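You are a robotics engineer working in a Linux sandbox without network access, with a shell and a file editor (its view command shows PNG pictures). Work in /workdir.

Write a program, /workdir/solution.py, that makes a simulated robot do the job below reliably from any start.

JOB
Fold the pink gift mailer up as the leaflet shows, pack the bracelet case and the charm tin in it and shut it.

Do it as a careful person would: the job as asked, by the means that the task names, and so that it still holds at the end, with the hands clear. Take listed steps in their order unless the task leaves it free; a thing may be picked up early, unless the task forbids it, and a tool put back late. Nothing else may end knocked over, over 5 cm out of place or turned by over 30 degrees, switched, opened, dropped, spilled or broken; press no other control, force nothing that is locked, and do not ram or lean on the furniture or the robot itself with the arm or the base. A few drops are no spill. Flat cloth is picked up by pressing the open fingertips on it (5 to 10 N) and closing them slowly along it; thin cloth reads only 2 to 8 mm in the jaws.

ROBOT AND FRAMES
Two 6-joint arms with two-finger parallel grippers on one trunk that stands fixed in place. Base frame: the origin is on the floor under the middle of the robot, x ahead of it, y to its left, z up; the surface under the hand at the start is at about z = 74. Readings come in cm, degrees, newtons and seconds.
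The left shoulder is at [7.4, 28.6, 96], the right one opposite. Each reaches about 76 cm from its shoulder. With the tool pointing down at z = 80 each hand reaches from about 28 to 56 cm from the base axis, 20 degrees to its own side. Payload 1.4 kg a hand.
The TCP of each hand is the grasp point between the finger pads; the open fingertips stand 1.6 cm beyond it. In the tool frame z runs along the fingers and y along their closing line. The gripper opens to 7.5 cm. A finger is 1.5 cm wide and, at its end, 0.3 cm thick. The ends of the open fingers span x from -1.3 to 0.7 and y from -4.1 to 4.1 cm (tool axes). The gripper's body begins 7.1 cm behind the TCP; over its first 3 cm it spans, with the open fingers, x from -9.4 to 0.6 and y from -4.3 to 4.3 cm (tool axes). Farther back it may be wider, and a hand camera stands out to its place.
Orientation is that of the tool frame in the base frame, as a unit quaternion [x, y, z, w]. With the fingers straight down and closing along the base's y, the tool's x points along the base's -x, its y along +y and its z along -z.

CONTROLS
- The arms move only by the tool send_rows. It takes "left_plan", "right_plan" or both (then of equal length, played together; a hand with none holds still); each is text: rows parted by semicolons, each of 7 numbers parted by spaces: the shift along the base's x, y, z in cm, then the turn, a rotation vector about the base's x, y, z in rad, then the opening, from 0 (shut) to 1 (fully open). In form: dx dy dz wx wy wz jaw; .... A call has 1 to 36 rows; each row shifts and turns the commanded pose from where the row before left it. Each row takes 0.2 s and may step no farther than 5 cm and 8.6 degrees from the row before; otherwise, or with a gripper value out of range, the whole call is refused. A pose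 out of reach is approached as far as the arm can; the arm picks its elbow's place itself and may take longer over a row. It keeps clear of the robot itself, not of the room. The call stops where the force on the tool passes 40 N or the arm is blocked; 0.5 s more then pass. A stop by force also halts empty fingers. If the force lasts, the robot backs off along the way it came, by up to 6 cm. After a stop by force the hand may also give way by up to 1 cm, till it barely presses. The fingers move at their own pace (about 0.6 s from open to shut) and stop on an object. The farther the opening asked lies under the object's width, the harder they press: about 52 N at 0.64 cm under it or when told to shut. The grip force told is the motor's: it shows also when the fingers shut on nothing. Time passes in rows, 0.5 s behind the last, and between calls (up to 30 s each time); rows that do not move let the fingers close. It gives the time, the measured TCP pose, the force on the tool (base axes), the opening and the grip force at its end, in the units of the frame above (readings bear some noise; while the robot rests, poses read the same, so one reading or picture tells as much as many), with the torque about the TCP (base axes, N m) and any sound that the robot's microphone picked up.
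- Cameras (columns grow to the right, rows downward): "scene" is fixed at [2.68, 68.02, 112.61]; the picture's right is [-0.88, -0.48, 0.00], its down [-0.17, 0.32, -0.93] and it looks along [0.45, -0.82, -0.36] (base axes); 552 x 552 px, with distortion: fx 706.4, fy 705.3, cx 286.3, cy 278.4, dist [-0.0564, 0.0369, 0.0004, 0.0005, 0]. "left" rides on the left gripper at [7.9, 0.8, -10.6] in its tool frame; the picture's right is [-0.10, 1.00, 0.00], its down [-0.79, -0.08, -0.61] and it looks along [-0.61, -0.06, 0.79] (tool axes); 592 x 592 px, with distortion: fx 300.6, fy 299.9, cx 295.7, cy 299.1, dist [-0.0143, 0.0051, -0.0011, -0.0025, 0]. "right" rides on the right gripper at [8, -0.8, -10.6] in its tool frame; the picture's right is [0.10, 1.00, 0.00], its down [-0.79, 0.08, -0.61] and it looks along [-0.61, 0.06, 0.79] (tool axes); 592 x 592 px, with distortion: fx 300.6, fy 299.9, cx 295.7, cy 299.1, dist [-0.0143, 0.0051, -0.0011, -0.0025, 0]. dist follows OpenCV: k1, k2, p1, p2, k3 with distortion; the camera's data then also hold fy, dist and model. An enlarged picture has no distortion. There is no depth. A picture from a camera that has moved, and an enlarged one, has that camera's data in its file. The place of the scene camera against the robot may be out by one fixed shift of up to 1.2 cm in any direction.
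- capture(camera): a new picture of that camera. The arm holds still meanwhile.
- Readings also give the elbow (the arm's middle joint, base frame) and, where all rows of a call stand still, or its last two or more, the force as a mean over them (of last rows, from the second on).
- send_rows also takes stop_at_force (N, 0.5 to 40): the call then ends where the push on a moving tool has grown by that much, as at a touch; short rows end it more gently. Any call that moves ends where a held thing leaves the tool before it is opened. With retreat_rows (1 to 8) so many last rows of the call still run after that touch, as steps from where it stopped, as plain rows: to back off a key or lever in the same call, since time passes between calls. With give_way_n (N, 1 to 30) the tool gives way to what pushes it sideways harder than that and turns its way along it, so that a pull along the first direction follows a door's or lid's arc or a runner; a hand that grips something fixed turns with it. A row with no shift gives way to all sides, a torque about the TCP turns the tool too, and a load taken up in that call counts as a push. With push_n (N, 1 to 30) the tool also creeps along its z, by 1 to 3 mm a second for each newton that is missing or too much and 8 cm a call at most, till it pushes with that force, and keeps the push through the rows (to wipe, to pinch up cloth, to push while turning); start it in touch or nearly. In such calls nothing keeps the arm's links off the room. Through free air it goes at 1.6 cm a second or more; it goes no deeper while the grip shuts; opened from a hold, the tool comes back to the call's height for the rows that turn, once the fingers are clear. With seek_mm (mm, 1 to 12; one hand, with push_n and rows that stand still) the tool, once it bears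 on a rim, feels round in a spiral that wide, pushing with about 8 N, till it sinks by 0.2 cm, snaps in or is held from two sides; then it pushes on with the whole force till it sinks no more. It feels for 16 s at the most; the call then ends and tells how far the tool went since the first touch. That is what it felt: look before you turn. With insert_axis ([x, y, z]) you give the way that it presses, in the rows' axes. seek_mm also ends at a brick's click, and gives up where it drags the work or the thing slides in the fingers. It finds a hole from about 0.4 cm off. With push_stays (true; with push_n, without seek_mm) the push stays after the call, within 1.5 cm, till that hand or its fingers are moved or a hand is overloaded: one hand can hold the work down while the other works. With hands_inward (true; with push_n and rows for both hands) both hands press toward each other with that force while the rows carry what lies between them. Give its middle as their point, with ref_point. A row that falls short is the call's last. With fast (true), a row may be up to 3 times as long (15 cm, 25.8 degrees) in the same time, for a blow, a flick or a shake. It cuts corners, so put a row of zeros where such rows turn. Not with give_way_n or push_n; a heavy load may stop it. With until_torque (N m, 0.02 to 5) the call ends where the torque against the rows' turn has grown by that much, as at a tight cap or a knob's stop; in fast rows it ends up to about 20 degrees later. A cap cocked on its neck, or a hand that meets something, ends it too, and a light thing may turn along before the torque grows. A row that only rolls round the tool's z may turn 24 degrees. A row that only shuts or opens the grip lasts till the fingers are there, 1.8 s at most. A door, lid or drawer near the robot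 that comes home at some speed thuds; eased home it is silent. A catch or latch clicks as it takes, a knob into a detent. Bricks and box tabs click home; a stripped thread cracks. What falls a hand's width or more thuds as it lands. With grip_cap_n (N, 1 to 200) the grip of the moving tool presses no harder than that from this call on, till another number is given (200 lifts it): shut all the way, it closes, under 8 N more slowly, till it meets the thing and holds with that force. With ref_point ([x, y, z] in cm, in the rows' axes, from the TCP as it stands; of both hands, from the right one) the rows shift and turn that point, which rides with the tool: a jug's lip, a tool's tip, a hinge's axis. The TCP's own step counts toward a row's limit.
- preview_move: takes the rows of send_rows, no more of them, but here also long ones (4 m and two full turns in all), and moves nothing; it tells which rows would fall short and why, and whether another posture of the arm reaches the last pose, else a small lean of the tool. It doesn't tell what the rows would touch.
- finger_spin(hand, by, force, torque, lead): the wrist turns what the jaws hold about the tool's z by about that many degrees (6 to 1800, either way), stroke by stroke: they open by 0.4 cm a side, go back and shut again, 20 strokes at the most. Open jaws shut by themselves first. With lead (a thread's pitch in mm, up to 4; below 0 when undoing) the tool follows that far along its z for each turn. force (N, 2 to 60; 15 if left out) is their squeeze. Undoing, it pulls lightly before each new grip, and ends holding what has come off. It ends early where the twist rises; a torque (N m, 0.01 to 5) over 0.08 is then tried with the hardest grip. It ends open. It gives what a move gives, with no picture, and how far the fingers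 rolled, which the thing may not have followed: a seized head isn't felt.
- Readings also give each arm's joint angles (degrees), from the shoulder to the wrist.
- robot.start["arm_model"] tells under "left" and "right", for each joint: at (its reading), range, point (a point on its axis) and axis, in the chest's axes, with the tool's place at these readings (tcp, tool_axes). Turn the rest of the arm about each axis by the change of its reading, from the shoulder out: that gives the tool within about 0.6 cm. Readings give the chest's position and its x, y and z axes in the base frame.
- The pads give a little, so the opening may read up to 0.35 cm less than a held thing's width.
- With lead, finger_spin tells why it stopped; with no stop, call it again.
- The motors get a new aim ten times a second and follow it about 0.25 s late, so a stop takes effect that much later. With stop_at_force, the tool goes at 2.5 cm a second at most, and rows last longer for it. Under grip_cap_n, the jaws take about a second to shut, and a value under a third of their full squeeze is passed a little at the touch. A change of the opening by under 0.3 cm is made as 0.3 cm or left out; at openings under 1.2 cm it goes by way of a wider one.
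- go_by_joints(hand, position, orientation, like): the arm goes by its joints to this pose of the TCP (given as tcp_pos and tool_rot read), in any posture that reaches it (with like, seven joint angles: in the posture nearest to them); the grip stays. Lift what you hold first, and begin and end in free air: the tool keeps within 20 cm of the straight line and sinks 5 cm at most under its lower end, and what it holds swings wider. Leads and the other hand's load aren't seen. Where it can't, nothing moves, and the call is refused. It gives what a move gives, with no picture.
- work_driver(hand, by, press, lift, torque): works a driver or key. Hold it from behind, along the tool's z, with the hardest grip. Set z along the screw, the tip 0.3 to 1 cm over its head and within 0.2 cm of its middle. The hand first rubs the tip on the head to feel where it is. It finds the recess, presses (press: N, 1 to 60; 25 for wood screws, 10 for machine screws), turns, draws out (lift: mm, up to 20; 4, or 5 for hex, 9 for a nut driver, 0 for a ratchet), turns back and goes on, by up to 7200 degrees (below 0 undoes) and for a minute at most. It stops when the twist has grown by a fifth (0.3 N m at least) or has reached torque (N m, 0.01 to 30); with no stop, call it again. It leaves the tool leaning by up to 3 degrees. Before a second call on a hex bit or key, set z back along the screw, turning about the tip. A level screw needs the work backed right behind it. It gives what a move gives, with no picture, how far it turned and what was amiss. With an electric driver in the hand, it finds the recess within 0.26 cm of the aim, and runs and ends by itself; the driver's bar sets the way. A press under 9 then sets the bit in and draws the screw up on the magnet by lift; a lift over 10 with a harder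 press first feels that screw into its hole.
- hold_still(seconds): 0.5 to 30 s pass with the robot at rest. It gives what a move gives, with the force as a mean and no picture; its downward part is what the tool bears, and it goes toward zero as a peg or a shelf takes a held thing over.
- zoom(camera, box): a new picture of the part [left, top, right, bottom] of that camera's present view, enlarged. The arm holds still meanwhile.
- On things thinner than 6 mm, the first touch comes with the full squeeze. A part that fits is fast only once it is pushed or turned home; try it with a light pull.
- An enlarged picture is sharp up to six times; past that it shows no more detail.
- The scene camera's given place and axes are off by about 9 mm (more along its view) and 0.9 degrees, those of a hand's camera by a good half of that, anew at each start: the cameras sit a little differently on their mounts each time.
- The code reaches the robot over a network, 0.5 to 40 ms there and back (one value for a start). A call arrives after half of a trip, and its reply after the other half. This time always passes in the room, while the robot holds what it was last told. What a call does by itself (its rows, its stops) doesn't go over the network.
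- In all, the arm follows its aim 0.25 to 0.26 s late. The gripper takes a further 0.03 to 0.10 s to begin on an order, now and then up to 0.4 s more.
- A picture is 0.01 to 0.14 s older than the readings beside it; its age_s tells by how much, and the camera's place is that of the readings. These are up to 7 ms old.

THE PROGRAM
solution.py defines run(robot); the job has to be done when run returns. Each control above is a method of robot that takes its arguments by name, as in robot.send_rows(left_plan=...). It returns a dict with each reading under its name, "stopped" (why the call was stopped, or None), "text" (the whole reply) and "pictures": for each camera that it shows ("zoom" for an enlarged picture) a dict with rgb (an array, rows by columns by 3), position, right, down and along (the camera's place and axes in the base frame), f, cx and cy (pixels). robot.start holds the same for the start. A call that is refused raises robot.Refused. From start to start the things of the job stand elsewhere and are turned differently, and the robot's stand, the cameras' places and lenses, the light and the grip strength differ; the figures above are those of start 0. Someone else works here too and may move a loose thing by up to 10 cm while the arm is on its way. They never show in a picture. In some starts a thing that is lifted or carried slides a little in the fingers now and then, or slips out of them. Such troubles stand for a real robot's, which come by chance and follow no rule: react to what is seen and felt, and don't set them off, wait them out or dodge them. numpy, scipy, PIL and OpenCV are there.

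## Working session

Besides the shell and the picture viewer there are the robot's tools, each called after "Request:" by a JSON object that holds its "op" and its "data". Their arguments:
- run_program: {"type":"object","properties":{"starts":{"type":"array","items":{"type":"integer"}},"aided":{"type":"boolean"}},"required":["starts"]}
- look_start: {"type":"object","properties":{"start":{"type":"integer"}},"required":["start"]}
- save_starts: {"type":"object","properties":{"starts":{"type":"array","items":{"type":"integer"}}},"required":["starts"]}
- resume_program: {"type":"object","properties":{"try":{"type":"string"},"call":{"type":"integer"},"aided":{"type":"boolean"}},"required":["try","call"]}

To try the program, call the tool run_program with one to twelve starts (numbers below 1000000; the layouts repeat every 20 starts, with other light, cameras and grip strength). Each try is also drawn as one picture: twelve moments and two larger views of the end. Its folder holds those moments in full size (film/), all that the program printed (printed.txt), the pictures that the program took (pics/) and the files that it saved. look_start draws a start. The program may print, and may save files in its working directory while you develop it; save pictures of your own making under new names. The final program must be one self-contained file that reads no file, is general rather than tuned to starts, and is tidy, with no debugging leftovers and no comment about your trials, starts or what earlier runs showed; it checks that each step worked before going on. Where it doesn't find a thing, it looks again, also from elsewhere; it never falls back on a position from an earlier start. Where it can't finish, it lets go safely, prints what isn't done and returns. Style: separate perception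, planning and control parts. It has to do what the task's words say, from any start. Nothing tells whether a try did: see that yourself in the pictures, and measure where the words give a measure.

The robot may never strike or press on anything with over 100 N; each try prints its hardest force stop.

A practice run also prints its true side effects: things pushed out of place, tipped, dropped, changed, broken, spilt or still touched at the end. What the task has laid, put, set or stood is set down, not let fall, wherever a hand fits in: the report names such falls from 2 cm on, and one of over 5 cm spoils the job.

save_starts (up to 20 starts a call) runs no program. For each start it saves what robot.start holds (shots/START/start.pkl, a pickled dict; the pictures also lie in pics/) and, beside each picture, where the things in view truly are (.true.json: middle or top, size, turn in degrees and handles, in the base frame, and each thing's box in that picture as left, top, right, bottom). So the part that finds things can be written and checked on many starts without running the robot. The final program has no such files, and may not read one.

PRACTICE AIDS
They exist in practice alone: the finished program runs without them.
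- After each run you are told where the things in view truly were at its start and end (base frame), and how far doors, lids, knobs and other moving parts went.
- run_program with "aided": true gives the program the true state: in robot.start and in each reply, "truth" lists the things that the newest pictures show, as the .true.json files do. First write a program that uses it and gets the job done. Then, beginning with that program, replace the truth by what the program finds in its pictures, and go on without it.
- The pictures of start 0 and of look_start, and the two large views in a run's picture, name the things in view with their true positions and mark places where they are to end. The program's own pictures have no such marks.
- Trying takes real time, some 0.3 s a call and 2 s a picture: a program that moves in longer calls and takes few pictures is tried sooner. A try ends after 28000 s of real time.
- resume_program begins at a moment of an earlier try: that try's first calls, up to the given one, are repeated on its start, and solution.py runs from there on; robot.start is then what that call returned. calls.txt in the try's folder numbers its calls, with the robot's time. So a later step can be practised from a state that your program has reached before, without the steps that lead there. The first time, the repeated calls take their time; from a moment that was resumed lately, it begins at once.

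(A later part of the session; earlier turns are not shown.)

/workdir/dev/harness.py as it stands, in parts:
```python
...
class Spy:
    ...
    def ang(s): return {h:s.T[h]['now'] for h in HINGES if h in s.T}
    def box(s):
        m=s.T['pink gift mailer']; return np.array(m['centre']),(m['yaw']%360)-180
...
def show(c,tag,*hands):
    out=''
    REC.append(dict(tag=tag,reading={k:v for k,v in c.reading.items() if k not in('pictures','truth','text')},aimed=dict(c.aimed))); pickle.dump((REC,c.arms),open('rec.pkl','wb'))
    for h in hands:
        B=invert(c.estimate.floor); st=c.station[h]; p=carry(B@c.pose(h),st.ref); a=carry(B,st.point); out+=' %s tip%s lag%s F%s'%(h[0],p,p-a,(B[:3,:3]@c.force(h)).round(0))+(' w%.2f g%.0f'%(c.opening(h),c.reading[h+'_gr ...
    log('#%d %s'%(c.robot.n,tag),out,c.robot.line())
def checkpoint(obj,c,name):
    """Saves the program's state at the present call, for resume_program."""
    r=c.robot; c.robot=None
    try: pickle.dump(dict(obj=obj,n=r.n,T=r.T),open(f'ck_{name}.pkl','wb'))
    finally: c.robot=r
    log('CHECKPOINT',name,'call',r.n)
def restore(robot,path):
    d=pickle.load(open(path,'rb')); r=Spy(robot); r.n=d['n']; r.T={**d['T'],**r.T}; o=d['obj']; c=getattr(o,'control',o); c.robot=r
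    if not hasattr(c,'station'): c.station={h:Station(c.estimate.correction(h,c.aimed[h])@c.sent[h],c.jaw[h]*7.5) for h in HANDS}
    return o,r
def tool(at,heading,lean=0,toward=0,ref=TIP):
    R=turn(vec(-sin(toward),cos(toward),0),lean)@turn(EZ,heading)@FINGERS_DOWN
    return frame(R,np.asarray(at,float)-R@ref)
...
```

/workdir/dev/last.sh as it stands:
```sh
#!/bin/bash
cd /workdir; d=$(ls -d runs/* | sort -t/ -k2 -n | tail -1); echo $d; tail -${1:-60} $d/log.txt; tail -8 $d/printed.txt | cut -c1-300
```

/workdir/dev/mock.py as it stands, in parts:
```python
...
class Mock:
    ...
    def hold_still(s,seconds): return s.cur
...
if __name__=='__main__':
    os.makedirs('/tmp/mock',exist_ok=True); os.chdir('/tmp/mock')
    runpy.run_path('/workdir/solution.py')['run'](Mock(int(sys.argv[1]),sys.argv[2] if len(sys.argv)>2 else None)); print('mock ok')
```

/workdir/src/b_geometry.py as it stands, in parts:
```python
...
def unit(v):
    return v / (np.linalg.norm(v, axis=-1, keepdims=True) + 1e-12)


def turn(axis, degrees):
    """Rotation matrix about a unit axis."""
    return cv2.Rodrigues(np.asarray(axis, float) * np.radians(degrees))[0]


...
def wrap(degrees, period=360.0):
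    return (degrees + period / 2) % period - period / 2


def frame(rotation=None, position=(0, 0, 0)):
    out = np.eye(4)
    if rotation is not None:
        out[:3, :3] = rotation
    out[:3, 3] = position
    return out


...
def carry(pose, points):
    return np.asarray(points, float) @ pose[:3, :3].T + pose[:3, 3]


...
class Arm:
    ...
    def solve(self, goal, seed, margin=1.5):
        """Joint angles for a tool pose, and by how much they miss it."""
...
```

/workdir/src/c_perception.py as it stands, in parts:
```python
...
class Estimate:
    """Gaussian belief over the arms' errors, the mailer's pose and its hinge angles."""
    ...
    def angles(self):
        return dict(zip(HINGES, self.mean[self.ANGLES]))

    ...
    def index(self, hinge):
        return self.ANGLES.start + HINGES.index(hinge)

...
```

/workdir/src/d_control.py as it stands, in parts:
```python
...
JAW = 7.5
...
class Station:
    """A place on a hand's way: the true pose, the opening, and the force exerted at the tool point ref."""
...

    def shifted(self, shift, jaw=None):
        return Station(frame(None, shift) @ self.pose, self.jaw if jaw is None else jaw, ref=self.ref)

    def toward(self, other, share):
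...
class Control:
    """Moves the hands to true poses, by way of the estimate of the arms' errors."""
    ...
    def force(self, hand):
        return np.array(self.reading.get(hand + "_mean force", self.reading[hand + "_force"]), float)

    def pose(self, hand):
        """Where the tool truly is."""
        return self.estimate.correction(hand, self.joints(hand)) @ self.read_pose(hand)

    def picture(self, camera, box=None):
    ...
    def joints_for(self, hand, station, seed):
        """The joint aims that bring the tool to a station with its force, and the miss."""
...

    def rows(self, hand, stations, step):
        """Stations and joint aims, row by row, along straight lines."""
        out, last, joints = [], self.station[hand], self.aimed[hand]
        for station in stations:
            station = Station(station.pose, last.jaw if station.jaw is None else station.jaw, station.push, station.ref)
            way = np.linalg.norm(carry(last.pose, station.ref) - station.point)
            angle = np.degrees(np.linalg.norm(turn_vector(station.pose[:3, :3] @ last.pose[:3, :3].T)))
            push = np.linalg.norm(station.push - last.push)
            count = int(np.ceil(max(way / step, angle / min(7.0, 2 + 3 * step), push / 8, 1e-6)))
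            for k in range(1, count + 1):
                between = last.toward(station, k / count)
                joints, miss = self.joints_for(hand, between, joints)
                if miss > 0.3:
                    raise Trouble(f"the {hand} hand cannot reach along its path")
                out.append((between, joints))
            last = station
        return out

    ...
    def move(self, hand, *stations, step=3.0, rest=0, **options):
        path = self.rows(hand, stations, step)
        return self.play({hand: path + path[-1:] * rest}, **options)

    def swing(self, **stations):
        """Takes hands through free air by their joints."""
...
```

View /workdir/start0/pics/000_scene.png

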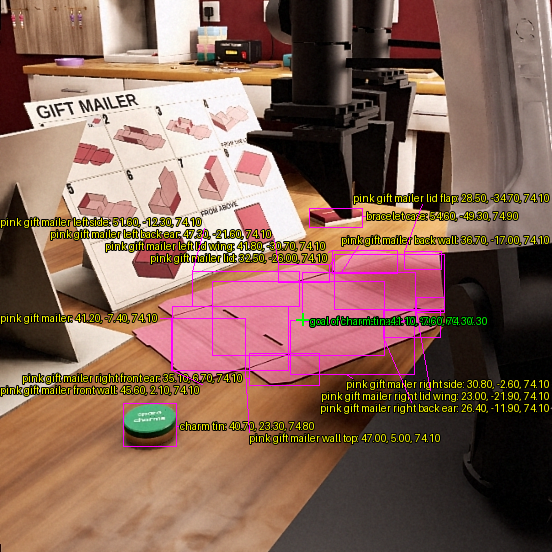

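```bash
cd /workdir; cat > src/e_planning.py <<'E'

# =============================================================================
# Planning
# =============================================================================

OWN = {"left": 1, "right": -1}
OTHER = {"left": "right", "right": "left"}
TRAVEL = TABLE + 13.0
SETTING_TIME = 8.0


def tool_pose(point, heading, lean=0.0, toward=0.0, ref=TIP):
    """The tool with its point ref at a place, turned by heading and leaning toward a bearing."""
    rotation = turn(vec(-sin(toward), cos(toward), 0), lean) @ turn(EZ, heading) @ FINGERS_DOWN
    return frame(rotation, np.asarray(point, float) - rotation @ ref)


def fingertip(side, gap):
    """The tool point at the end of one finger."""
    return TIP + (0, side * (gap / 2 + 0.12), 0)


class Crease:
    """The place where a panel that lies on the table is worked: on its hinge, facing out by a bearing."""

    def __init__(self, x, y, bearing, width):
        self.origin, self.bearing, self.width = vec(x, y, 0), bearing, width
        self.out = vec(cos(bearing), sin(bearing), 0)

    def point(self, out, up):
        return self.origin + out * self.out + up * EZ


class Job:
    def __init__(self, robot):
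        self.control = Control(robot)
        self.estimate = self.control.estimate

    # ---- places and ways

    def at(self, point, heading, lean=0.0, toward=0.0, jaw=None, push=(0, 0, 0), ref=TIP):
        """A station in the mailer's axes, with heights from the table."""
        x, y, _, _, _, yaw = self.estimate.mean[Estimate.POSE]
        base = frame(turn(EZ, yaw), (x, y, TABLE))
        return Station(base @ tool_pose(point, heading, lean, toward, ref), jaw, base[:3, :3] @ vec(*push), ref)

    def rise(self, hand, height=TRAVEL):
        now = self.control.station[hand]
        if now.point[2] < height - 0.5:
            self.control.move(hand, now.shifted((height - now.point[2]) * EZ))

    def come_over(self, hand, station, height=TRAVEL):
        self.rise(hand, height)
        self.control.swing(**{hand: station.shifted(max(height - station.point[2], 0) * EZ)})

    def park(self, hand):
        self.rise(hand)
        self.control.swing(**{hand: Station(tool_pose((28, OWN[hand] * 36, TABLE + 18), -OWN[hand] * 20))})

    def hold_down(self, hand, x, y, heading, lean, toward, force=22):
        def press(height, push=0):
            return self.at((x, y, height), heading, lean, toward, 0, (0, 0, -push))

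        self.come_over(hand, press(2))
        self.control.move(hand, press(1.5))
        self.control.move(hand, press(0.45), press(0.45, force), step=1.0)

    # ---- folds

    def lift_edge(self, hand, crease, heading, roll_to=36):
        """Bends a flat panel up: one fingertip pins its parent while the other pad carries its edge."""
        control = self.control
        inset = (JAW - crease.width) * 0.65
        inner = -np.sign(vec(-sin(heading), cos(heading), 0) @ crease.out)

        def pinch(roll, gap, press, jaw, height=0.0):
            return self.at(crease.point(-inset, CARD + height), heading, roll, crease.bearing + 180,
                           jaw, (0, 0, -press), fingertip(inner, gap))

        def edge(angle):
            return vec(inset - 0.12 + crease.width * cos(angle) + 0.15 * sin(angle),
                       crease.width * sin(angle) - 0.15 * cos(angle) - 0.15)

        first = -3
        offset = edge(0) @ vec(-sin(first), cos(first))
        path = []
        for angle in range(0, 90, 4):
            gap = np.sqrt(edge(angle) @ edge(angle) - offset ** 2)
            roll = np.degrees(np.arctan2(*edge(angle)[::-1]) - np.arctan2(offset, gap))
            if roll > roll_to:
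                break
            path += [pinch(roll, gap, 24, gap - 1.2)] * (1 if path else 4)
            last = roll, gap
        self.come_over(hand, pinch(first, JAW, 0, JAW))
        control.move(hand, pinch(first, JAW, 0, JAW, 1.2))
        control.move(hand, pinch(first, JAW, 24, JAW), step=0.8)
        control.move(hand, *path, step=0.8, grip_cap_n=12)
        control.wait(6)
        self.note("lifted", hand)
        control.move(hand, pinch(*last, 24, JAW), pinch(last[0] - 5, JAW, 10, JAW), pinch(12, JAW, 5, JAW),
                     pinch(10, JAW, 0, JAW, 3), step=0.8)

    def fold_over(self, hand, crease, heading, lean, toward, start):
        """Carries a lifted panel over to the end of its hinge's travel and lets the crease set."""
        control, width = self.control, crease.width

        def finger(out, up, push=(0, 0)):
            return self.at(crease.point(out, up), heading, lean, toward, 0, push[0] * crease.out + push[1] * EZ)

        def on_edge(angle):
            return finger(width * cos(angle) + 0.45, max(width * sin(angle) - 1.0, 0.5), (angle / 20 - 5, 2))

        def on_face(angle, force=0):
            radius = width - 0.9
            return finger(radius * cos(angle) + 0.4 * sin(angle), 0.15 + radius * sin(angle) - 0.4 * cos(angle),
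                          (-force * sin(angle), force * cos(angle)))

        self.come_over(hand, finger(width + 1.5, 3))
        control.move(hand, finger(width + 1.5, 2), grip_cap_n=200)
        control.move(hand, finger(width + 1.2, 0.6), finger(width * cos(start) + 0.5, 0.6),
                     *[on_edge(a) for a in np.arange(start, 60, 10)], step=0.6)
        self.note("edge", hand)
        control.move(hand, *[on_face(a, 3) for a in (70, 80, 90, 100, 110, 120, 130, 137)], step=1.5)
        control.wait(SETTING_TIME)
        self.note("over", hand)
        control.move(hand, *[on_face(a) for a in (130, 120, 110, 100, 90, 80)], finger(3, width - 0.9), step=1.5)

    def fold_ear(self, hand, side, end):
        """Sweeps an ear in with one open finger and pinches it toward its side wall."""
        control = self.control
        height, radius = 3.0, 4.3
        lean_out = 90 - self.estimate.angles[SIDES[side] + " side"]
        hinge = vec(side * (SIDE_X + height * np.tan(np.radians(lean_out))), end * EAR_Y, height)
        heading = -end * 90 - side * end * 15
        inner = -np.sign(vec(-sin(heading), cos(heading), 0) @ (side * EX))

        def finger(inward, forward, gap=JAW, jaw=JAW, up=0.0):
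            return self.at(hinge + vec(-side * inward, end * forward, up), heading, 25, end * 90, jaw,
                           ref=fingertip(inner, gap))

        self.come_over(hand, finger(-2.5, radius - 0.5))
        control.move(hand, finger(-2.5, radius - 0.5), grip_cap_n=8)
        control.move(hand, *[finger(radius * sin(a) - 0.6 * cos(a), radius * cos(a) + 0.6 * sin(a) - 0.6)
                             for a in range(-15, 106, 15)], step=1.2)
        self.note("swept", hand)
        control.move(hand, finger(4.0, -2.2, 5.5, 5.5), finger(3.3, -3.0, 3.8, 2.0), step=0.6, rest=3)
        control.wait(SETTING_TIME)
        self.note("pinched", hand)
        control.move(hand, finger(4.3, -2.0), finger(4.6, 0.5), finger(4.3, 2.5), finger(4.3, 2.5, up=5), step=1.2)

    def note(self, tag, hand):
        show(self.control, tag, hand)
E
cat >> src/d_control.py <<'E'

    def wait(self, seconds):
        self.reading = self.robot.hold_still(seconds=seconds)
E
cat >> dev/harness.py <<'E'
def job_from(robot,path):
    o,r=restore(robot,path)
    if isinstance(o,Control):
        j=Job.__new__(Job); j.control=o; j.estimate=o.estimate; o=j
    return o,o.control,r
def sync(c):
    r=c.robot; cen,yaw=r.box(); e=c.estimate; e.mean[54:56]=cen[:2]
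    if abs(wrap(e.mean[59]-yaw))>0.7: e.mean[59]=yaw
    for h,a in r.ang().items(): e.mean[e.index(h)]=a
E
cat > solution.py <<'E'
import sys,re; sys.path.insert(0,'/workdir/dev')
from harness import *
def run(robot):
    j,c,r=job_from(robot,'/workdir/runs/008_start14/ck_cal.pkl')
    def look(t): c.picture('scene'); sync(c); show(c,t)
    look('start'); j.park('right')
    j.lift_edge('left',Crease(0,INNER_Y,90,5.47),0,30); look('inner')
    for s in (1,-1):
        j.lift_edge('left',Crease(s*SIDE_X,3,90-s*90,5.73),-90); look('lift')
    j.rise('left')
    for s in (1,-1):
        j.come_over('left',j.at((s*15,6,3),-90,22,90,0))
        if s==1: j.hold_down('right',0,-6,70,25,-100)
        j.fold_over('left',Crease(s*SIDE_X,5.5,90-s*90,5.73),-90,22,90+5*s,max(j.estimate.angles[SIDES[s]+' side'],15)); look('side')
    j.rise('left'); checkpoint(j,c,'sides')
E
python3 dev/mock.py 14 runs/008_start14/ck_cal.pkl 2>&1 | tail -5
```

```text
                                                  ~~~~^^^^^^^^^^^^^^^^^^^^^^^^^^^^^^^^^^^^^^^^^^^^^^^^^^^^^^^^^^^
  File "/workdir/dev/mock.py", line 15, in __init__
    o=pickle.load(open(ck,'rb'))['obj']; c=getattr(o,'control',o); s.cur={k:v for k,v in c.reading.items() if k not in('pictures','truth')}
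                  ~~~~^^^^^^^^^
FileNotFoundError: [Errno 2] No such file or directory: 'runs/008_start14/ck_cal.pkl'
```

```bash
cd /workdir; sed -i "s#os.makedirs('/tmp/mock',exist_ok=True); os.chdir#sys.argv[2:]=[os.path.abspath(a) for a in sys.argv[2:]]; os.makedirs('/tmp/mock',exist_ok=True); os.chdir#" dev/mock.py; python3 dev/mock.py 14 runs/008_start14/ck_cal.pkl 2>&1 | tail -12 | cut -c1-200
```

```text
  File "/workdir/solution.py", line 9, in run
    j.lift_edge('left',Crease(s*SIDE_X,3,90-s*90,5.73),-90); look('lift')
    ~~~~~~~~~~~^^^^^^^^^^^^^^^^^^^^^^^^^^^^^^^^^^^^^^^^^^^^
  File "/workdir/src/e_planning.py", line 94, in lift_edge
    self.come_over(hand, pinch(first, JAW, 0, JAW))
    ~~~~~~~~~~~~~~^^^^^^^^^^^^^^^^^^^^^^^^^^^^^^^^^
  File "/workdir/src/e_planning.py", line 54, in come_over
    self.control.swing(**{hand: station.shifted(max(height - station.point[2], 0) * EZ)})
    ~~~~~~~~~~~~~~~~~~^^^^^^^^^^^^^^^^^^^^^^^^^^^^^^^^^^^^^^^^^^^^^^^^^^^^^^^^^^^^^^^^^^^
  File "/workdir/src/d_control.py", line 149, in swing
    raise Trouble(f"the {hand} hand cannot reach its place")
harness.Trouble: the left hand cannot reach its place
```

```bash
cd /workdir; cat > dev/reach.py <<'E'
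import sys; sys.path.insert(0,'/workdir/dev')
from harness import *
st=pickle.load(open('/workdir/shots/14/start.pkl','rb'))
A={h:Arm(st['arm_model'][h],np.array(st['chest position'])) for h in HANDS}
def ik(h,P):
    best=None
    for s6 in (0,-60,60):
        q,m=A[h].solve(P,A[h].rest+[0,0,0,0,0,s6])
        if best is None or m<best[1]: best=q,m
        if m<0.1: break
    return best
if __name__=='__main__':
    print(A['left'].limits.T, A['left'].rest); print(A['left'].points); print(A['left'].axes)
    for z in (74.3,80,84,87,92):
      for ln,tw in ((0,0),(15,90),(15,180),(25,120)):
        out=[]
        for y in (-15,-10,-5,0,5,10,15,20):
            xs=[x for x in range(20,66) if ik('left',tool((x,y,z),-60,ln,tw))[1]<0.2]
            out.append('%d-%d'%(xs[0],xs[-1]) if xs else '-')
        print(z,ln,tw,out)
    print(ik('left',tool((45.5,7,87),-90)), ik('left',tool((45.5,7,74.3),-90)))
E
python3 dev/reach.py
```

```text
[[-148.  -88.    2.  -88.    2. -118.]
 [ 173.  118.  175.   88.  178.  118.]] [20.   19.09 88.53 71.95 90.39 19.55]
[[  6.    30.02  91.9 ]
 [  7.88  29.33  95.99]
 [ 15.99  26.38 120.94]
 [ 39.64  17.77 119.25]
 [ 43.41  16.41 111.88]
 [ 39.73  17.77 108.32]]
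[[ 0.    0.   -1.  ]
 [ 0.34  0.94  0.  ]
 [ 0.34  0.94  0.  ]
 [ 0.34  0.94  0.  ]
 [ 0.94 -0.34  0.01]
 [-0.01 -0.    1.  ]]
74.3 0 0 ['20-26', '20-34', '20-40', '20-45', '20-49', '20-51', '20-54', '20-55']
74.3 15 90 ['20-37', '20-42', '20-46', '20-50', '20-52', '20-54', '20-56', '20-57']
74.3 15 180 ['20-33', '20-41', '20-47', '20-52', '20-55', '20-58', '20-60', '20-62']
74.3 25 120 ['20-46', '20-51', '20-54', '20-57', '20-59', '20-61', '20-62', '20-63']
80 0 0 ['20-24', '20-33', '20-39', '20-44', '20-48', '20-51', '20-53', '20-54']
80 15 90 ['20-35', '20-41', '20-45', '20-49', '20-51', '20-53', '20-55', '20-56']
80 15 180 ['20-31', '20-40', '20-46', '20-51', '20-55', '20-57', '20-60', '20-61']
80 25 120 ['20-45', '20-50', '20-53', '20-56', '20-59', '20-60', '20-61', '20-62']
84 0 0 ['20-20', '20-30', '20-37', '20-42', '20-46', '20-49', '20-51', '20-53']
84 15 90 ['20-34', '20-40', '20-44', '20-48', '20-50', '20-52', '20-54', '20-54']
84 15 180 ['20-28', '20-38', '20-45', '20-50', '20-53', '20-56', '20-59', '20-60']
84 25 120 ['20-43', '20-48', '20-52', '20-55', '20-58', '20-59', '20-60', '20-61']
87 0 0 ['-', '20-28', '20-35', '20-40', '20-44', '20-47', '20-50', '20-52']
87 15 90 ['20-32', '20-38', '20-43', '20-47', '20-49', '20-51', '20-52', '20-53']
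87 15 180 ['20-24', '20-36', '20-43', '20-48', '20-52', '20-55', '20-58', '20-59']
87 25 120 ['20-42', '20-47', '20-51', '20-54', '20-57', '20-58', '20-60', '20-60']
92 0 0 ['-', '20-20', '20-30', '20-36', '20-40', '20-44', '20-46', '20-48']
92 15 90 ['20-28', '20-35', '20-40', '20-43', '20-46', '20-48', '20-49', '20-50']
92 15 180 ['-', '20-30', '20-39', '20-45', '20-49', '20-53', '20-56', '20-57']
92 25 120 ['20-39', '20-45', '20-49', '20-52', '20-55', '20-56', '20-58', '20-58']
(array([ 34.92,  52.49,  49.99,  77.52,  90.  , -55.07]), np.float64(0.004506751159660345)) (array([ 34.92,  59.55,  66.18,  54.27,  90.  , -55.08]), np.float64(0.007813065988622924))
```

```bash
cd /workdir; python3 - <<'E'
s=open('src/e_planning.py').read()
a=s.index("    def rise(self"); b=s.index("    def park(self")
s=s[:a]+'''    def travel_height(self):
        """A height at which the fingertips clear the mailer as it stands."""
        frames = self.estimate.frames()
        return 3.0 + max(carry(frames[name], np.c_[panel.outline, np.zeros(len(panel.outline))])[:, 2].max()
                         for name, panel in PANELS.items())

    def raised(self, hand, station, height):
        """A station lifted to a height, and leant toward the shoulder if it is out of reach there."""
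        point = vec(*station.point[:2], max(height, station.point[2]))
        axis = unit(np.cross(EZ, self.control.arms[hand].points[0] - point))
        for lean in (0, 8, 16, 24):
            rotation = turn(axis, lean) @ station.pose[:3, :3]
            leant = Station(frame(rotation, point - rotation @ station.ref), station.jaw, ref=station.ref)
            if self.control.reaches(hand, leant):
                break
        return leant

    def rise(self, hand, height=None):
        now, height = self.control.station[hand], height or self.travel_height()
        if now.point[2] < height - 0.5:
            self.control.move(hand, self.raised(hand, now, height))

    def come_over(self, hand, station, height=None):
        height = height or self.travel_height()
        self.rise(hand, height)
        self.control.swing(**{hand: self.raised(hand, station, height)})

'''+s[b:]
s=s.replace("TRAVEL = TABLE + 13.0\n","")
s=s.replace('''        self.rise(hand)
        self.control.swing(**{hand: Station(tool_pose((28''','''        self.rise(hand, self.travel_height() + 3)
        self.control.swing(**{hand: Station(tool_pose((28''')
open('src/e_planning.py','w').write(s)
s=open('src/d_control.py').read()
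s=s.replace('''    def rows(self''','''    def reaches(self, hand, station):
        return self.joints_for(hand, station, self.aimed[hand])[1] < 0.1

    def rows(self''')
open('src/d_control.py','w').write(s)
E
python3 dev/mock.py 14 runs/008_start14/ck_cal.pkl 2>&1 | tail -8 | cut -c1-200
```

```text
mock ok
```

Request:
{"op": "resume_program", "data": {"try": "008_start14", "call": 29, "aided": true}}

```text
start 14: the program ran to its end; ended at 162 s after 47 calls; force stops 1, the hardest at 40 N; side effects: gift mailer is still touched; picture: runs/023_start14/film.png
truly, at the start (base frame, cm): pink gift mailer middle [38.2, 3.9, 74.1], turned 177.0 degrees; bracelet case middle [41.8, -40.7, 74.9], turned 24.0 degrees; pink gift mailer inside top [38.2, 3.7, 74.3], turned 177.0 degrees; charm tin middle [38.3, 33.7, 74.8], turned -66.0 degrees; pink gift mailer wall top middle [38.8, 17.6, 74.1], turned to -0.0 degrees (shut 90.0, open 0.0); pink gift mailer front wall middle [38.7, 14.4, 74.1], turned to -0.0 degrees (shut 90.0, open 0.0); pink gift mailer inner wall middle [38.9, 20.7, 74.1], turned to -0.0 degrees (shut 90.0, open 0.0); pink gift mailer right front ear middle [27.2, 14.6, 74.1], turned to -0.0 degrees (shut 90.0, open 0.0); pink gift mailer left front ear middle [50.1, 13.6, 74.1], turned to -0.0 degrees (shut 90.0, open 0.0); pink gift mailer right lid wing middle [26.8, -16.5, 74.1], turned to 0.0 degrees (shut 90.0, open 0.0); pink gift mailer right side middle [26.7, 4.4, 74.1], turned to -0.0 degrees (shut 90.0, open 0.0); pink gift mailer lid middle [37.2, -16.6, 74.1], turned to 0.0 degrees (shut 90.0, open 0.0); pink gift mailer right back ear middle [26.2, -5.9, 74.1], turned to 0.0 degrees (shut 90.0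, open 0.0); pink gift mailer back wall middle [37.7, -6.7, 74.1], turned to -0.0 degrees (shut 90.0, open 0.0); pink gift mailer lid flap middle [36.8, -26.2, 74.1], turned to 0.0 degrees (shut 90.0, open 0.0); pink gift mailer left side middle [49.7, 3.3, 74.1], turned to -0.0 degrees (shut 90.0, open 0.0)
truly, at the end (base frame, cm): pink gift mailer middle [38.2, 3.9, 74.1], turned 177.0 degrees; pink gift mailer inside top [38.2, 3.7, 74.3], turned 177.0 degrees; charm tin middle [38.3, 33.7, 74.8], turned -66.0 degrees; pink gift mailer back wall middle [37.7, -6.6, 74.2], turned to 0.3 degrees (shut 90.0, open 0.0); pink gift mailer right front ear middle [29.5, 14.6, 76.9], turned to -0.7 degrees (shut 90.0, open 0.0); pink gift mailer right side middle [29.0, 4.3, 77.0], turned to 79.1 degrees (shut 90.0, open 0.0); pink gift mailer right back ear middle [28.5, -5.9, 76.9], turned to -0.6 degrees (shut 90.0, open 0.0); pink gift mailer left back ear middle [46.9, -6.8, 76.9], turned to -1.1 degrees (shut 90.0, open 0.0); pink gift mailer left side middle [47.3, 3.4, 77.0], turned to 80.0 degrees (shut 90.0, open 0.0); pink gift mailer lid middle [37.1, -16.6, 74.2], turned to -0.3 degrees (shut 90.0, open 0.0); pink gift mailer front wall middle [38.7, 14.4, 74.2], turned to 0.0 degrees (shut 90.0, open 0.0); pink gift mailer wall top middle [38.9, 17.6, 74.2], turned to 0.6 degrees (shut 90.0, open 0.0); pink gift mailer right lid wing middle [26.8, -16.4, 74.2], turned to 0.1 degrees (shut 90.0, open 0.0); pink gift mailer left lid wing middle [47.5, -17.5, 74.2], turned to 0.0 degrees (shut 90.0, open 0.0); pink gift mailer inner wall middle [39.1, 20.7, 74.6], turned to 9.3 degrees (shut 90.0, open 0.0); pink gift mailer left front ear middle [47.9, 13.6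, 76.9], turned to -1.1 degrees (shut 90.0, open 0.0)
truly, parts that move: pink gift mailer wall top turns from 90 (shut) to 0 (open) degrees: -0 at the start, -0 to 14.9 on the way, 0.6 at the end; pink gift mailer front wall turns from 90 (shut) to 0 (open) degrees: -0 at the start, -0.2 to 0.1 on the way, 0 at the end; pink gift mailer inner wall turns from 90 (shut) to 0 (open) degrees: -0 at the start, -0 to 25.7 on the way, 9.3 at the end; pink gift mailer right front ear turns from 90 (shut) to 0 (open) degrees: -0 at the start, -0.7 to -0 on the way, -0.7 at the end; pink gift mailer left front ear turns from 90 (shut) to 0 (open) degrees: -0 at the start, -2.6 to -0 on the way, -1.1 at the end; pink gift mailer right lid wing turns from 90 (shut) to 0 (open) degrees: 0 at the start, 0 to 0.1 on the way, 0.1 at the end; pink gift mailer right side turns from 90 (shut) to 0 (open) degrees: -0 at the start, -0 to 134.5 on the way, 79.1 at the end; pink gift mailer lid turns from 90 (shut) to 0 (open) degrees: 0 at the start, -0.3 to 0 on the way, -0.3 at the end
```

```bash
cd /workdir; dev/last.sh
```

```text
runs/023_start14
#30 start  box 38.2 3.9 74.1 y-3 t0 | 
#36 lifted  l tip[-0.15 12.94 -0.23] lag[-0.15  0.24 -0.38] F[ 3. -0. 22.] w5.62 g14 box 38.2 3.9 74.2 y-3 t0 | R=8 I=26
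#38 inner  box 38.2 3.9 74.2 y-3 t0 | R=1 I=9
#44 lifted  l tip[ 7.16  2.99 -0.64] lag[-0.34 -0.01 -0.79] F[ 0.  0. 21.] w5.40 g3 box 38.0 3.8 74.1 y-3 t0 | I=9 fS=38
#46 lift  box 38.0 3.8 74.1 y-3 t0 | I=9 fS=16
  STOP 51 stopped in row 15 (left hand): the force on the tool passed its limit at 40 N (the readings are from after the stop); the commanded pose is now the measured one
#52 lifted  l tip[-11.     3.09   1.67] lag[-0.01 -0.    0.01] F[ 5. -3.  3.] w5.45 g0 box 38.1 3.8 74.1 y-3 t0 | I=9 fS=16 nS=10
#54 lift  box 38.1 3.8 74.1 y-3 t0 | I=9 fS=16 nS=10
#62 edge  l tip[12.82  5.42  3.19] lag[ 0.55 -0.08 -0.43] F[12. -1. -4.] box 38.1 3.8 74.2 y-3 t1 | I=9 fS=51 nS=10
#64 over  l tip[5.8  5.55 3.15] lag[ 0.41  0.05 -0.44] F[6. 0. 3.] box 38.1 3.8 74.1 y-3 t0 | I=9 fS=136 fFE=-3 fBE=-3 nS=10
#66 side  box 38.1 3.8 74.1 y-3 t0 | I=9 fS=80 fFE=-1 fBE=-1 nS=10
  TEXT 68 left hand out of reach, approached as far as the arm can: row 5 (row 5: the arm would meet the other arm; short by 0.5 cm and 0.0 degrees)
  TEXT 69 left hand out of reach, approached as far as the arm can: row 1 (row 1: the arm would meet the other arm; short by 1.5 cm and 0.0 degrees)
#71 edge  l tip[-13.01   5.53   3.56] lag[-0.62  0.03  0.01] F[-5. -1. -5.] box 38.1 3.9 74.1 y-3 t0 | I=9 fS=80 fFE=-1? fBE=-1 nS=43
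#73 over  l tip[-5.41  5.45  3.77] lag[-0.02 -0.05  0.19] F[-6.  1.  4.] box 38.2 3.9 74.1 y-3 t0 | I=9 fS=80 fFE=-1 fBE=-1 nS=134
#75 side  box 38.2 3.9 74.1 y-3 t0 | I=9 fS=80 fFE=-1 fBE=-1 nS=79 nFE=-1
CHECKPOINT sides call 76
```

```bash
cd /workdir; python3 - <<'E'
s=open('src/d_control.py').read()
s=s.replace('''    def shifted(self, shift, jaw=None):
        return Station(frame(None, shift) @ self.pose, self.jaw if jaw is None else jaw, ref=self.ref)
''','''    def shifted(self, shift):
        return Station(frame(None, shift) @ self.pose, self.jaw, self.push, self.ref)
''')
s+='''
    def bear_down(self, hand, station, lift=0.4):
        """Presses with a station's downward push; returns how far over the station that takes the aim."""
        for _ in range(8):
            self.move(hand, station.shifted(lift * EZ), step=1.0, rest=1)
            excess = self.force(hand)[2] + station.push[2]
            if abs(excess) < 2.5:
                break
            lift += np.clip(excess / 35, -0.3, 0.4)
        return lift
'''
open('src/d_control.py','w').write(s)
s=open('src/e_planning.py').read()
s=s.replace('''force=22):''','''force=20):''').replace('''        self.control.move(hand, press(1.5))
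        self.control.move(hand, press(0.45), press(0.45, force), step=1.0)''','''        self.control.move(hand, press(1.2))
        self.control.bear_down(hand, press(CARD, force))''')
open('src/e_planning.py','w').write(s)
E
cat > solution.py <<'E'
import sys,re; sys.path.insert(0,'/workdir/dev')
from harness import *
def run(robot):
    j,c,r=job_from(robot,'/workdir/runs/023_start14/ck_sides.pkl')
    def look(t): c.picture('scene'); sync(c); show(c,t)
    look('start'); j.hold_down('right',0,-17,70,25,-100); show(c,'hold','right')
    for s in (1,-1): j.fold_ear('left',s,1); look('ear')
    j.rise('left'); j.rise('right')
    j.hold_down('left',0,12,-90,30,90); show(c,'hold','left')
    for s in (1,-1): j.fold_ear('right',s,-1); look('ear')
    j.rise('left'); j.rise('right'); checkpoint(j,c,'ears')
    # two-handed lift from flat, on the wings and the flap
    j.hold_down('left',-2,-16,-20,20,90); show(c,'hold','left')
    for name,cr,hd,ln,tw,jaw,fz,fx in (('far wing',Crease(WING_X,-23,0,4.9),90,22,-90,0,6,8),('flap',Crease(0,FLAP_Y,-90,4.78),0,0,0,0,6,8),('near wing',Crease(-WING_X,-23,180,4.9),90,22,-90,4,6,8)):
        h='right'; inner=-np.sign(vec(-sin(hd),cos(hd),0)@cr.out); ref=TIP+(0,-inner*(jaw/2 if jaw else -0.22),0)
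        f=lambda o,u,p=(0,0):j.at(cr.point(o,u),hd,ln,tw,jaw,p[0]*cr.out+p[1]*EZ,ref)
        W=cr.width; j.come_over(h,f(W+0.8,1.5)); c.move(h,f(W+0.8,1.5),grip_cap_n=200)
        dz=c.bear_down(h,f(W+0.8,0,(0,-fz))); show(c,'down %.2f'%dz,h)
        c.move(h,f(W,dz,(-fx,-fz)),step=0.3,rest=2); show(c,'in',h)
        for a in (10,20,30,45): c.move(h,f(W*cos(a),dz+W*sin(a),(-fx*(1-a/90),0)),step=0.3); c.picture('scene'); show(c,'a%d'%a,h)
        c.move(h,f(W+1.5,4.5),step=1); show(c,'rel',h)
E
python3 dev/mock.py 14 runs/023_start14/ck_sides.pkl 2>&1 | tail -8 | cut -c1-200
```

```text
    self.come_over(hand, finger(-2.5, radius - 0.5))
    ~~~~~~~~~~~~~~^^^^^^^^^^^^^^^^^^^^^^^^^^^^^^^^^^
  File "/workdir/src/e_planning.py", line 71, in come_over
    self.control.swing(**{hand: self.raised(hand, station, height)})
    ~~~~~~~~~~~~~~~~~~^^^^^^^^^^^^^^^^^^^^^^^^^^^^^^^^^^^^^^^^^^^^^^
  File "/workdir/src/d_control.py", line 152, in swing
    raise Trouble(f"the {hand} hand cannot reach its place")
harness.Trouble: the left hand cannot reach its place
```

```bash
cd /workdir; sed -i "s/^        if ck:$/        if ck:\n            s.start['truth']=[]/" dev/mock.py; python3 dev/mock.py 14 runs/023_start14/ck_sides.pkl 2>&1 | tail -8 | cut -c1-200
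```

```text
mock ok
```

Request:
{"op": "resume_program", "data": {"try": "023_start14", "call": 76, "aided": true}}

```text
start 14: the program ran to its end; ended at 347 s after 109 calls; force stops 2, the hardest at 45 N; side effects: none; picture: runs/024_start14/film.png
truly, at the start (base frame, cm): pink gift mailer middle [38.2, 3.9, 74.1], turned 177.0 degrees; bracelet case middle [41.8, -40.7, 74.9], turned 24.0 degrees; pink gift mailer inside top [38.2, 3.7, 74.3], turned 177.0 degrees; charm tin middle [38.3, 33.7, 74.8], turned -66.0 degrees; pink gift mailer wall top middle [38.8, 17.6, 74.1], turned to -0.0 degrees (shut 90.0, open 0.0); pink gift mailer front wall middle [38.7, 14.4, 74.1], turned to -0.0 degrees (shut 90.0, open 0.0); pink gift mailer inner wall middle [38.9, 20.7, 74.1], turned to -0.0 degrees (shut 90.0, open 0.0); pink gift mailer right front ear middle [27.2, 14.6, 74.1], turned to -0.0 degrees (shut 90.0, open 0.0); pink gift mailer left front ear middle [50.1, 13.6, 74.1], turned to -0.0 degrees (shut 90.0, open 0.0); pink gift mailer right lid wing middle [26.8, -16.5, 74.1], turned to 0.0 degrees (shut 90.0, open 0.0); pink gift mailer right side middle [26.7, 4.4, 74.1], turned to -0.0 degrees (shut 90.0, open 0.0); pink gift mailer lid middle [37.2, -16.6, 74.1], turned to 0.0 degrees (shut 90.0, open 0.0); pink gift mailer right back ear middle [26.2, -5.9, 74.1], turned to 0.0 degrees (shut 90.0, open 0.0); pink gift mailer back wall middle [37.7, -6.7, 74.1], turned to -0.0 degrees (shut 90.0, open 0.0); pink gift mailer lid flap middle [36.8, -26.2, 74.1], turned to 0.0 degrees (shut 90.0, open 0.0); pink gift mailer left side middle [49.7, 3.3, 74.1], turned to -0.0 degrees (shut 90.0, open 0.0)
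truly, at the end (base frame, cm): pink gift mailer middle [35.1, 5.1, 74.2], turned -174.0 degrees; bracelet case middle [41.8, -40.7, 74.9], turned 24.0 degrees; pink gift mailer inside top [35.1, 4.9, 74.3], turned -174.0 degrees; charm tin middle [38.3, 33.7, 74.8], turned -66.0 degrees; pink gift mailer right lid wing middle [26.9, -16.7, 74.2], turned to -0.1 degrees (shut 90.0, open 0.0); pink gift mailer left back ear middle [45.1, -4.2, 77.0], turned to 1.3 degrees (shut 90.0, open 0.0); pink gift mailer back wall middle [36.1, -5.4, 74.2], turned to 0.0 degrees (shut 90.0, open 0.0); pink gift mailer left lid wing middle [47.5, -14.6, 74.2], turned to 0.2 degrees (shut 90.0, open 0.0); pink gift mailer lid middle [37.1, -15.3, 74.2], turned to -0.0 degrees (shut 90.0, open 0.0); pink gift mailer lid flap middle [38.1, -24.8, 74.2], turned to 0.2 degrees (shut 90.0, open 0.0); pink gift mailer left side middle [44.2, 6.0, 77.0], turned to 79.8 degrees (shut 90.0, open 0.0); pink gift mailer right back ear middle [26.9, -6.1, 76.9], turned to -0.6 degrees (shut 90.0, open 0.0); pink gift mailer right side middle [25.9, 4.2, 77.0], turned to 79.0 degrees (shut 90.0, open 0.0); mailer leaflet middle [67.1, -9.6, 87.3], turned -110.0 degrees; pink gift mailer left front ear middle [43.1, 16.2, 77.0], turned to 0.7 degrees (shut 90.0, open 0.0); pink gift mailer front wall middle [34.0, 15.6, 74.2], turned to -0.0 degrees (shut 90.0, open 0.0)
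truly, parts that move: pink gift mailer wall top turns from 90 (shut) to 0 (open) degrees: -0 at the start, -0 to 14.9 on the way, 1.3 at the end; pink gift mailer front wall turns from 90 (shut) to 0 (open) degrees: -0 at the start, -0.2 to 0.1 on the way, -0 at the end; pink gift mailer inner wall turns from 90 (shut) to 0 (open) degrees: -0 at the start, -0 to 25.7 on the way, 9.3 at the end; pink gift mailer right front ear turns from 90 (shut) to 0 (open) degrees: -0 at the start, -0.7 to -0 on the way, -0.6 at the end; pink gift mailer left front ear turns from 90 (shut) to 0 (open) degrees: -0 at the start, -2.6 to 1.5 on the way, 0.7 at the end; pink gift mailer right lid wing turns from 90 (shut) to 0 (open) degrees: 0 at the start, -0.1 to 0.3 on the way, -0.1 at the end; pink gift mailer right side turns from 90 (shut) to 0 (open) degrees: -0 at the start, -0 to 134.5 on the way, 79 at the end; pink gift mailer lid turns from 90 (shut) to 0 (open) degrees: 0 at the start, -0.3 to 0.1 on the way, -0 at the end
```

```bash
cd /workdir; dev/last.sh | sed 's/box 38.. 3.. 74.. y-3 t0//'
```

```text
runs/024_start14
#112 ear  box 35.0 3.7 74.2 y5 t0 | R=2 I=9 fS=80 fFE=1 fBE=1 nS=79
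  TEXT 114 right hand out of reach, approached as far as the arm can: row 14 (row 14: the arm would meet the robot's body; short by 0.3 cm and 0.0 degrees)
  TEXT 115 right hand out of reach, approached as far as the arm can: row 1 (row 1: the arm would meet the robot's body; short by 2.1 cm and 1.0 degrees)
  TEXT 116 right hand out of reach, approached as far as the arm can: row 1 (row 1: the arm would meet the robot's body; short by 1.1 cm and 0.0 degrees)
#116 swept  r tip[-14.49  -9.28   9.77] lag[ 0. -0. -0.] F[3. 1. 1.] w7.45 g0 box 35.0 3.7 74.2 y5 t0 | R=2 I=9 fS=80 fFE=1 fBE=1 nS=79
#118 pinched  r tip[-6.29 -4.28  2.96] lag[-0.36  0.05  0.11] F[ 0. -2.  8.] w2.15 g1 box 35.0 3.7 74.1 y5 t0 | R=2 I=9 fS=80 fFE=1 fBE=1 nS=90
#120 ear  box 35.0 3.7 74.1 y5 t0 | R=2 I=9 fS=80 fFE=1 fBE=1 nS=79
CHECKPOINT ears call 122
  TEXT 123 left hand out of reach, approached as far as the arm can: row 18 (row 18: the arm would meet the other arm; short by 1.0 cm and 2.0 degrees)
  TEXT 124 left hand out of reach, approached as far as the arm can: row 1 (row 1: the arm would meet the other arm; short by 2.6 cm and 4.0 degrees)
  TEXT 125 left hand out of reach, approached as far as the arm can: row 1 (row 1: the arm would meet the other arm; short by 1.0 cm and 1.0 degrees)
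  TEXT 126 left hand out of reach, approached as far as the arm can: row 1 (row 1: the arm would meet the other arm; short by 1.0 cm and 1.0 degrees)
  TEXT 127 left hand out of reach, approached as far as the arm can: row 1 (row 1: the arm would meet the other arm; short by 1.0 cm and 1.0 degrees)
  TEXT 128 left hand out of reach, approached as far as the arm can: row 1 (row 1: the arm would meet the other arm; short by 1.0 cm and 1.0 degrees)
  TEXT 129 left hand out of reach, approached as far as the arm can: row 1 (row 1: the arm would meet the other arm; short by 1.0 cm and 1.0 degrees)
  TEXT 130 left hand out of reach, approached as far as the arm can: row 1 (row 1: the arm would meet the other arm; short by 1.0 cm and 1.0 degrees)
  TEXT 131 left hand out of reach, approached as far as the arm can: row 1 (row 1: the arm would meet the other arm; short by 1.0 cm and 1.0 degrees)
  TEXT 132 left hand out of reach, approached as far as the arm can: row 1 (row 1: the arm would meet the other arm; short by 1.0 cm and 1.0 degrees)
#132 hold  l tip[ 0.41 -7.67  7.8 ] lag[0. 0. 0.] F[ 0. 24. -5.] box 35.0 3.8 74.2 y5 t0 | R=1? I=9? fS=80 fFE=1 fBE=1 nS=79
  STOP 133 stopped in row 2 (right hand): the arm was blocked; the commanded pose is now the measured one
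  TEXT 133 right hand out of reach, approached as far as the arm can: row 1 (row 1: the arm would meet the other arm; short by 2.0 cm and 1.0 degrees)
  STOP 134 stopped in row 3 (right hand): the arm was blocked; the commanded pose is now the measured one
  TEXT 134 right hand out of reach, approached as far as the arm can: row 2 (row 2: the arm would meet the other arm; short by 2.9 cm and 2.0 degrees)
  TEXT 135 right hand out of reach, approached as far as the arm can: row 8 (row 8: the arm would meet the other arm; short by 0.6 cm and 0.0 degrees)
  TEXT 136 right hand out of reach, approached as far as the arm can: row 1 (row 1: the arm would meet the other arm; short by 1.0 cm and 1.0 degrees)
  TEXT 137 right hand out of reach, approached as far as the arm can: row 1 (row 1: the arm would meet the other arm; short by 1.0 cm and 1.0 degrees)
  TEXT 138 right hand out of reach, approached as far as the arm can: row 1 (row 1: the arm would meet the other arm; short by 1.0 cm and 1.0 degrees)
  TEXT 139 right hand out of reach, approached as far as the arm can: row 1 (row 1: the arm would meet the other arm; short by 1.1 cm and 1.0 degrees)
  TEXT 140 right hand out of reach, approached as far as the arm can: row 1 (row 1: the arm would meet the other arm; short by 1.0 cm and 1.0 degrees)
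  TEXT 141 right hand out of reach, approached as far as the arm can: row 1 (row 1: the arm would meet the other arm; short by 1.0 cm and 1.0 degrees)
  TEXT 142 right hand out of reach, approached as far as the arm can: row 1 (row 1: the arm would meet the other arm; short by 1.0 cm and 1.0 degrees)
#142 down 1.28  r tip[ -4.38 -13.9    6.27] lag[ 0.  0. -0.] F[-17.   3.  10.] box 35.0 3.8 74.2 y5 t0 | R=1? I=9? fS=80 fFE=1 fBE=1 nS=79
  TEXT 143 right hand out of reach, approached as far as the arm can: row 13 (row 13: the arm would meet the other arm; short by 0.3 cm and 0.0 degrees)
#143 in  r tip[ -4.36 -13.97   6.25] lag[-0.  0.  0.] F[-18.   2.  10.] box 35.0 3.8 74.2 y5 t0 | R=1? I=9? fS=80 fFE=1 fBE=1 nS=79
#146 a10  r tip[ -4.56 -13.94   6.27] lag[-17.59   9.06   4.29] F[-15.   3.  10.] box 35.0 3.8 74.2 y5 t0 | R=1? I=9? fS=80 fFE=1 fBE=1 nS=79
  TEXT 147 right hand out of reach, approached as far as the arm can: row 1 (row 1: the arm would meet the other arm; short by 0.3 cm and 0.0 degrees)
#148 a20  r tip[ -4.35 -13.97   6.23] lag[ 0.  0. -0.] F[-15.   3.  10.] box 35.0 3.8 74.2 y5 t0 | R=1? I=9? fS=80 fFE=1 fBE=1 nS=79
  TEXT 149 right hand out of reach, approached as far as the arm can: row 27 (row 27: the arm would meet the other arm; short by 0.3 cm and 0.0 degrees)
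#150 a30  r tip[ -4.35 -13.99   6.22] lag[-0. -0. -0.] F[-15.   3.   9.] box 35.0 3.8 74.2 y5 t0 | R=1? I=9? fS=80 fFE=1 fBE=1 nS=79
  TEXT 151 right hand out of reach, approached as far as the arm can: row 1 (row 1: the arm would meet the other arm; short by 0.3 cm and 0.0 degrees)
#152 a45  r tip[ -4.35 -13.99   6.22] lag[-0. -0. -0.] F[-15.   3.  10.] box 35.0 3.8 74.2 y5 t0 | R=1? I=9? fS=80 fFE=1 fBE=1 nS=79
  TEXT 153 right hand out of reach, approached as far as the arm can: row 1 (row 1: the arm would meet the other arm; short by 1.0 cm and 1.0 degrees)
#153 rel  r tip[ -4.35 -13.99   6.22] lag[-0. -0. -0.] F[-14.   3.  11.] box 35.0 3.8 74.2 y5 t0 | R=1? I=9? fS=80 fFE=1 fBE=1 nS=79
  TEXT 154 right hand out of reach, approached as far as the arm can: row 1 (row 1: the arm would meet the other arm; short by 2.5 cm and 0.0 degrees)
  TEXT 155 right hand out of reach, approached as far as the arm can: row 1 (row 1: the arm would meet the other arm; short by 2.1 cm and 8.0 degrees)
  STOP 156 stopped in row 5 (right hand): the force on the tool passed its limit at 45 N (the readings are from after the stop) (hand on the other arm); the commanded pose is now the measured one
#159 down 0.21  r tip[  0.15 -33.52  -0.21] lag[ 0.15 -0.27 -0.27] F[-5. -0.  4.] box 35.0 3.5 74.2 y5 t0 | R=1? I=9? fS=80 fFE=1 fBE=1 nS=79
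#160 in  r tip[  0.16 -32.06  -0.22] lag[ 0.16  0.39 -0.28] F[-4. -4.  6.] box 35.0 4.0 74.2 y5 t0 | R=1? I=9? fS=80 fFE=1 fBE=1 nS=79
#162 a10  r tip[  0.   -31.08   0.49] lag[ 0.   1.3 -0.4] F[ 1. -1. -5.] box 34.9 4.9 74.2 y5 t0 | R=1? I=9? fS=80 fFE=1 fBE=1 nS=79
#164 a20  r tip[  0.   -31.     1.33] lag[ 0.    1.16 -0.36] F[ 2. -1. -4.] box 34.9 4.9 74.2 y5 t0 | R=1? I=9? fS=80 fFE=1 fBE=1 nS=79
#166 a30  r tip[  0.05 -30.72   2.05] lag[ 0.05  1.09 -0.4 ] F[ 1.  0. -3.] box 34.9 4.9 74.2 y5 t0 | R=1? I=9? fS=80 fFE=1 fBE=1 nS=79
#168 a45  r tip[  0.07 -30.32   3.01] lag[ 0.07  0.73 -0.43] F[ 1. -1. -4.] box 34.9 4.9 74.2 y5 t0 | R=1? I=9? fS=80 fFE=1 fBE=1 nS=79
#169 rel  r tip[  0.14 -34.17   3.91] lag[ 0.14 -0.22 -0.44] F[ 1.  0. -4.] box 34.9 4.9 74.2 y5 t0 | R=1? I=9? fS=80 fFE=1 fBE=1 nS=79
#175 down 0.69  r tip[-14.32 -23.71   0.24] lag[-0.42 -0.71 -0.3 ] F[-0. -2.  8.] w4.00 g0 box 34.9 4.9 74.2 y5 t0 | R=1? I=9? fS=80 fFE=1 fBE=1 nS=79
#176 in  r tip[ -9.32 -23.18   0.59] lag[ 3.78 -0.18  0.05] F[-3.  0.  2.] w4.00 g0 box 35.1 5.1 74.2 y6 t0 | R=1? I=9? fS=80 fFE=1 fBE=1 nS=79
#178 a10  r tip[ -9.1  -23.1    1.43] lag[ 3.92 -0.1   0.05] F[-0.  1. -4.] w4.00 g0 box 35.1 5.1 74.2 y6 t0 | R=1? I=9? fS=80 fFE=1 fBE=1 nS=79
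#180 a20  r tip[ -9.39 -23.16   2.16] lag[ 3.42 -0.16 -0.05] F[ 1.  0. -5.] w4.00 g0 box 35.1 5.1 74.2 y6 t0 | R=1? I=9? fS=80 fFE=1 fBE=1 nS=79
#182 a30  r tip[ -9.57 -23.24   2.87] lag[ 2.87 -0.24 -0.12] F[-1.  1. -3.] w4.00 g0 box 35.1 5.1 74.2 y6 t0 | R=1? I=9? fS=80 fFE=1 fBE=1 nS=79
#184 a45  r tip[ -9.41 -23.35   3.84] lag[ 2.25 -0.35 -0.16] F[-0.  1. -2.] w4.00 g0 box 35.1 5.1 74.2 y6 t0 | R=1? I=9? fS=80 fFE=1 fBE=1 nS=79
#185 rel  r tip[-14.09 -23.58   3.95] lag[ 0.51 -0.58 -0.4 ] F[ 4.  0. -2.] w4.00 g0 box 35.1 5.1 74.2 y6 t0 | R=1? I=9? fS=80 fFE=1 fBE=1 nS=79
```

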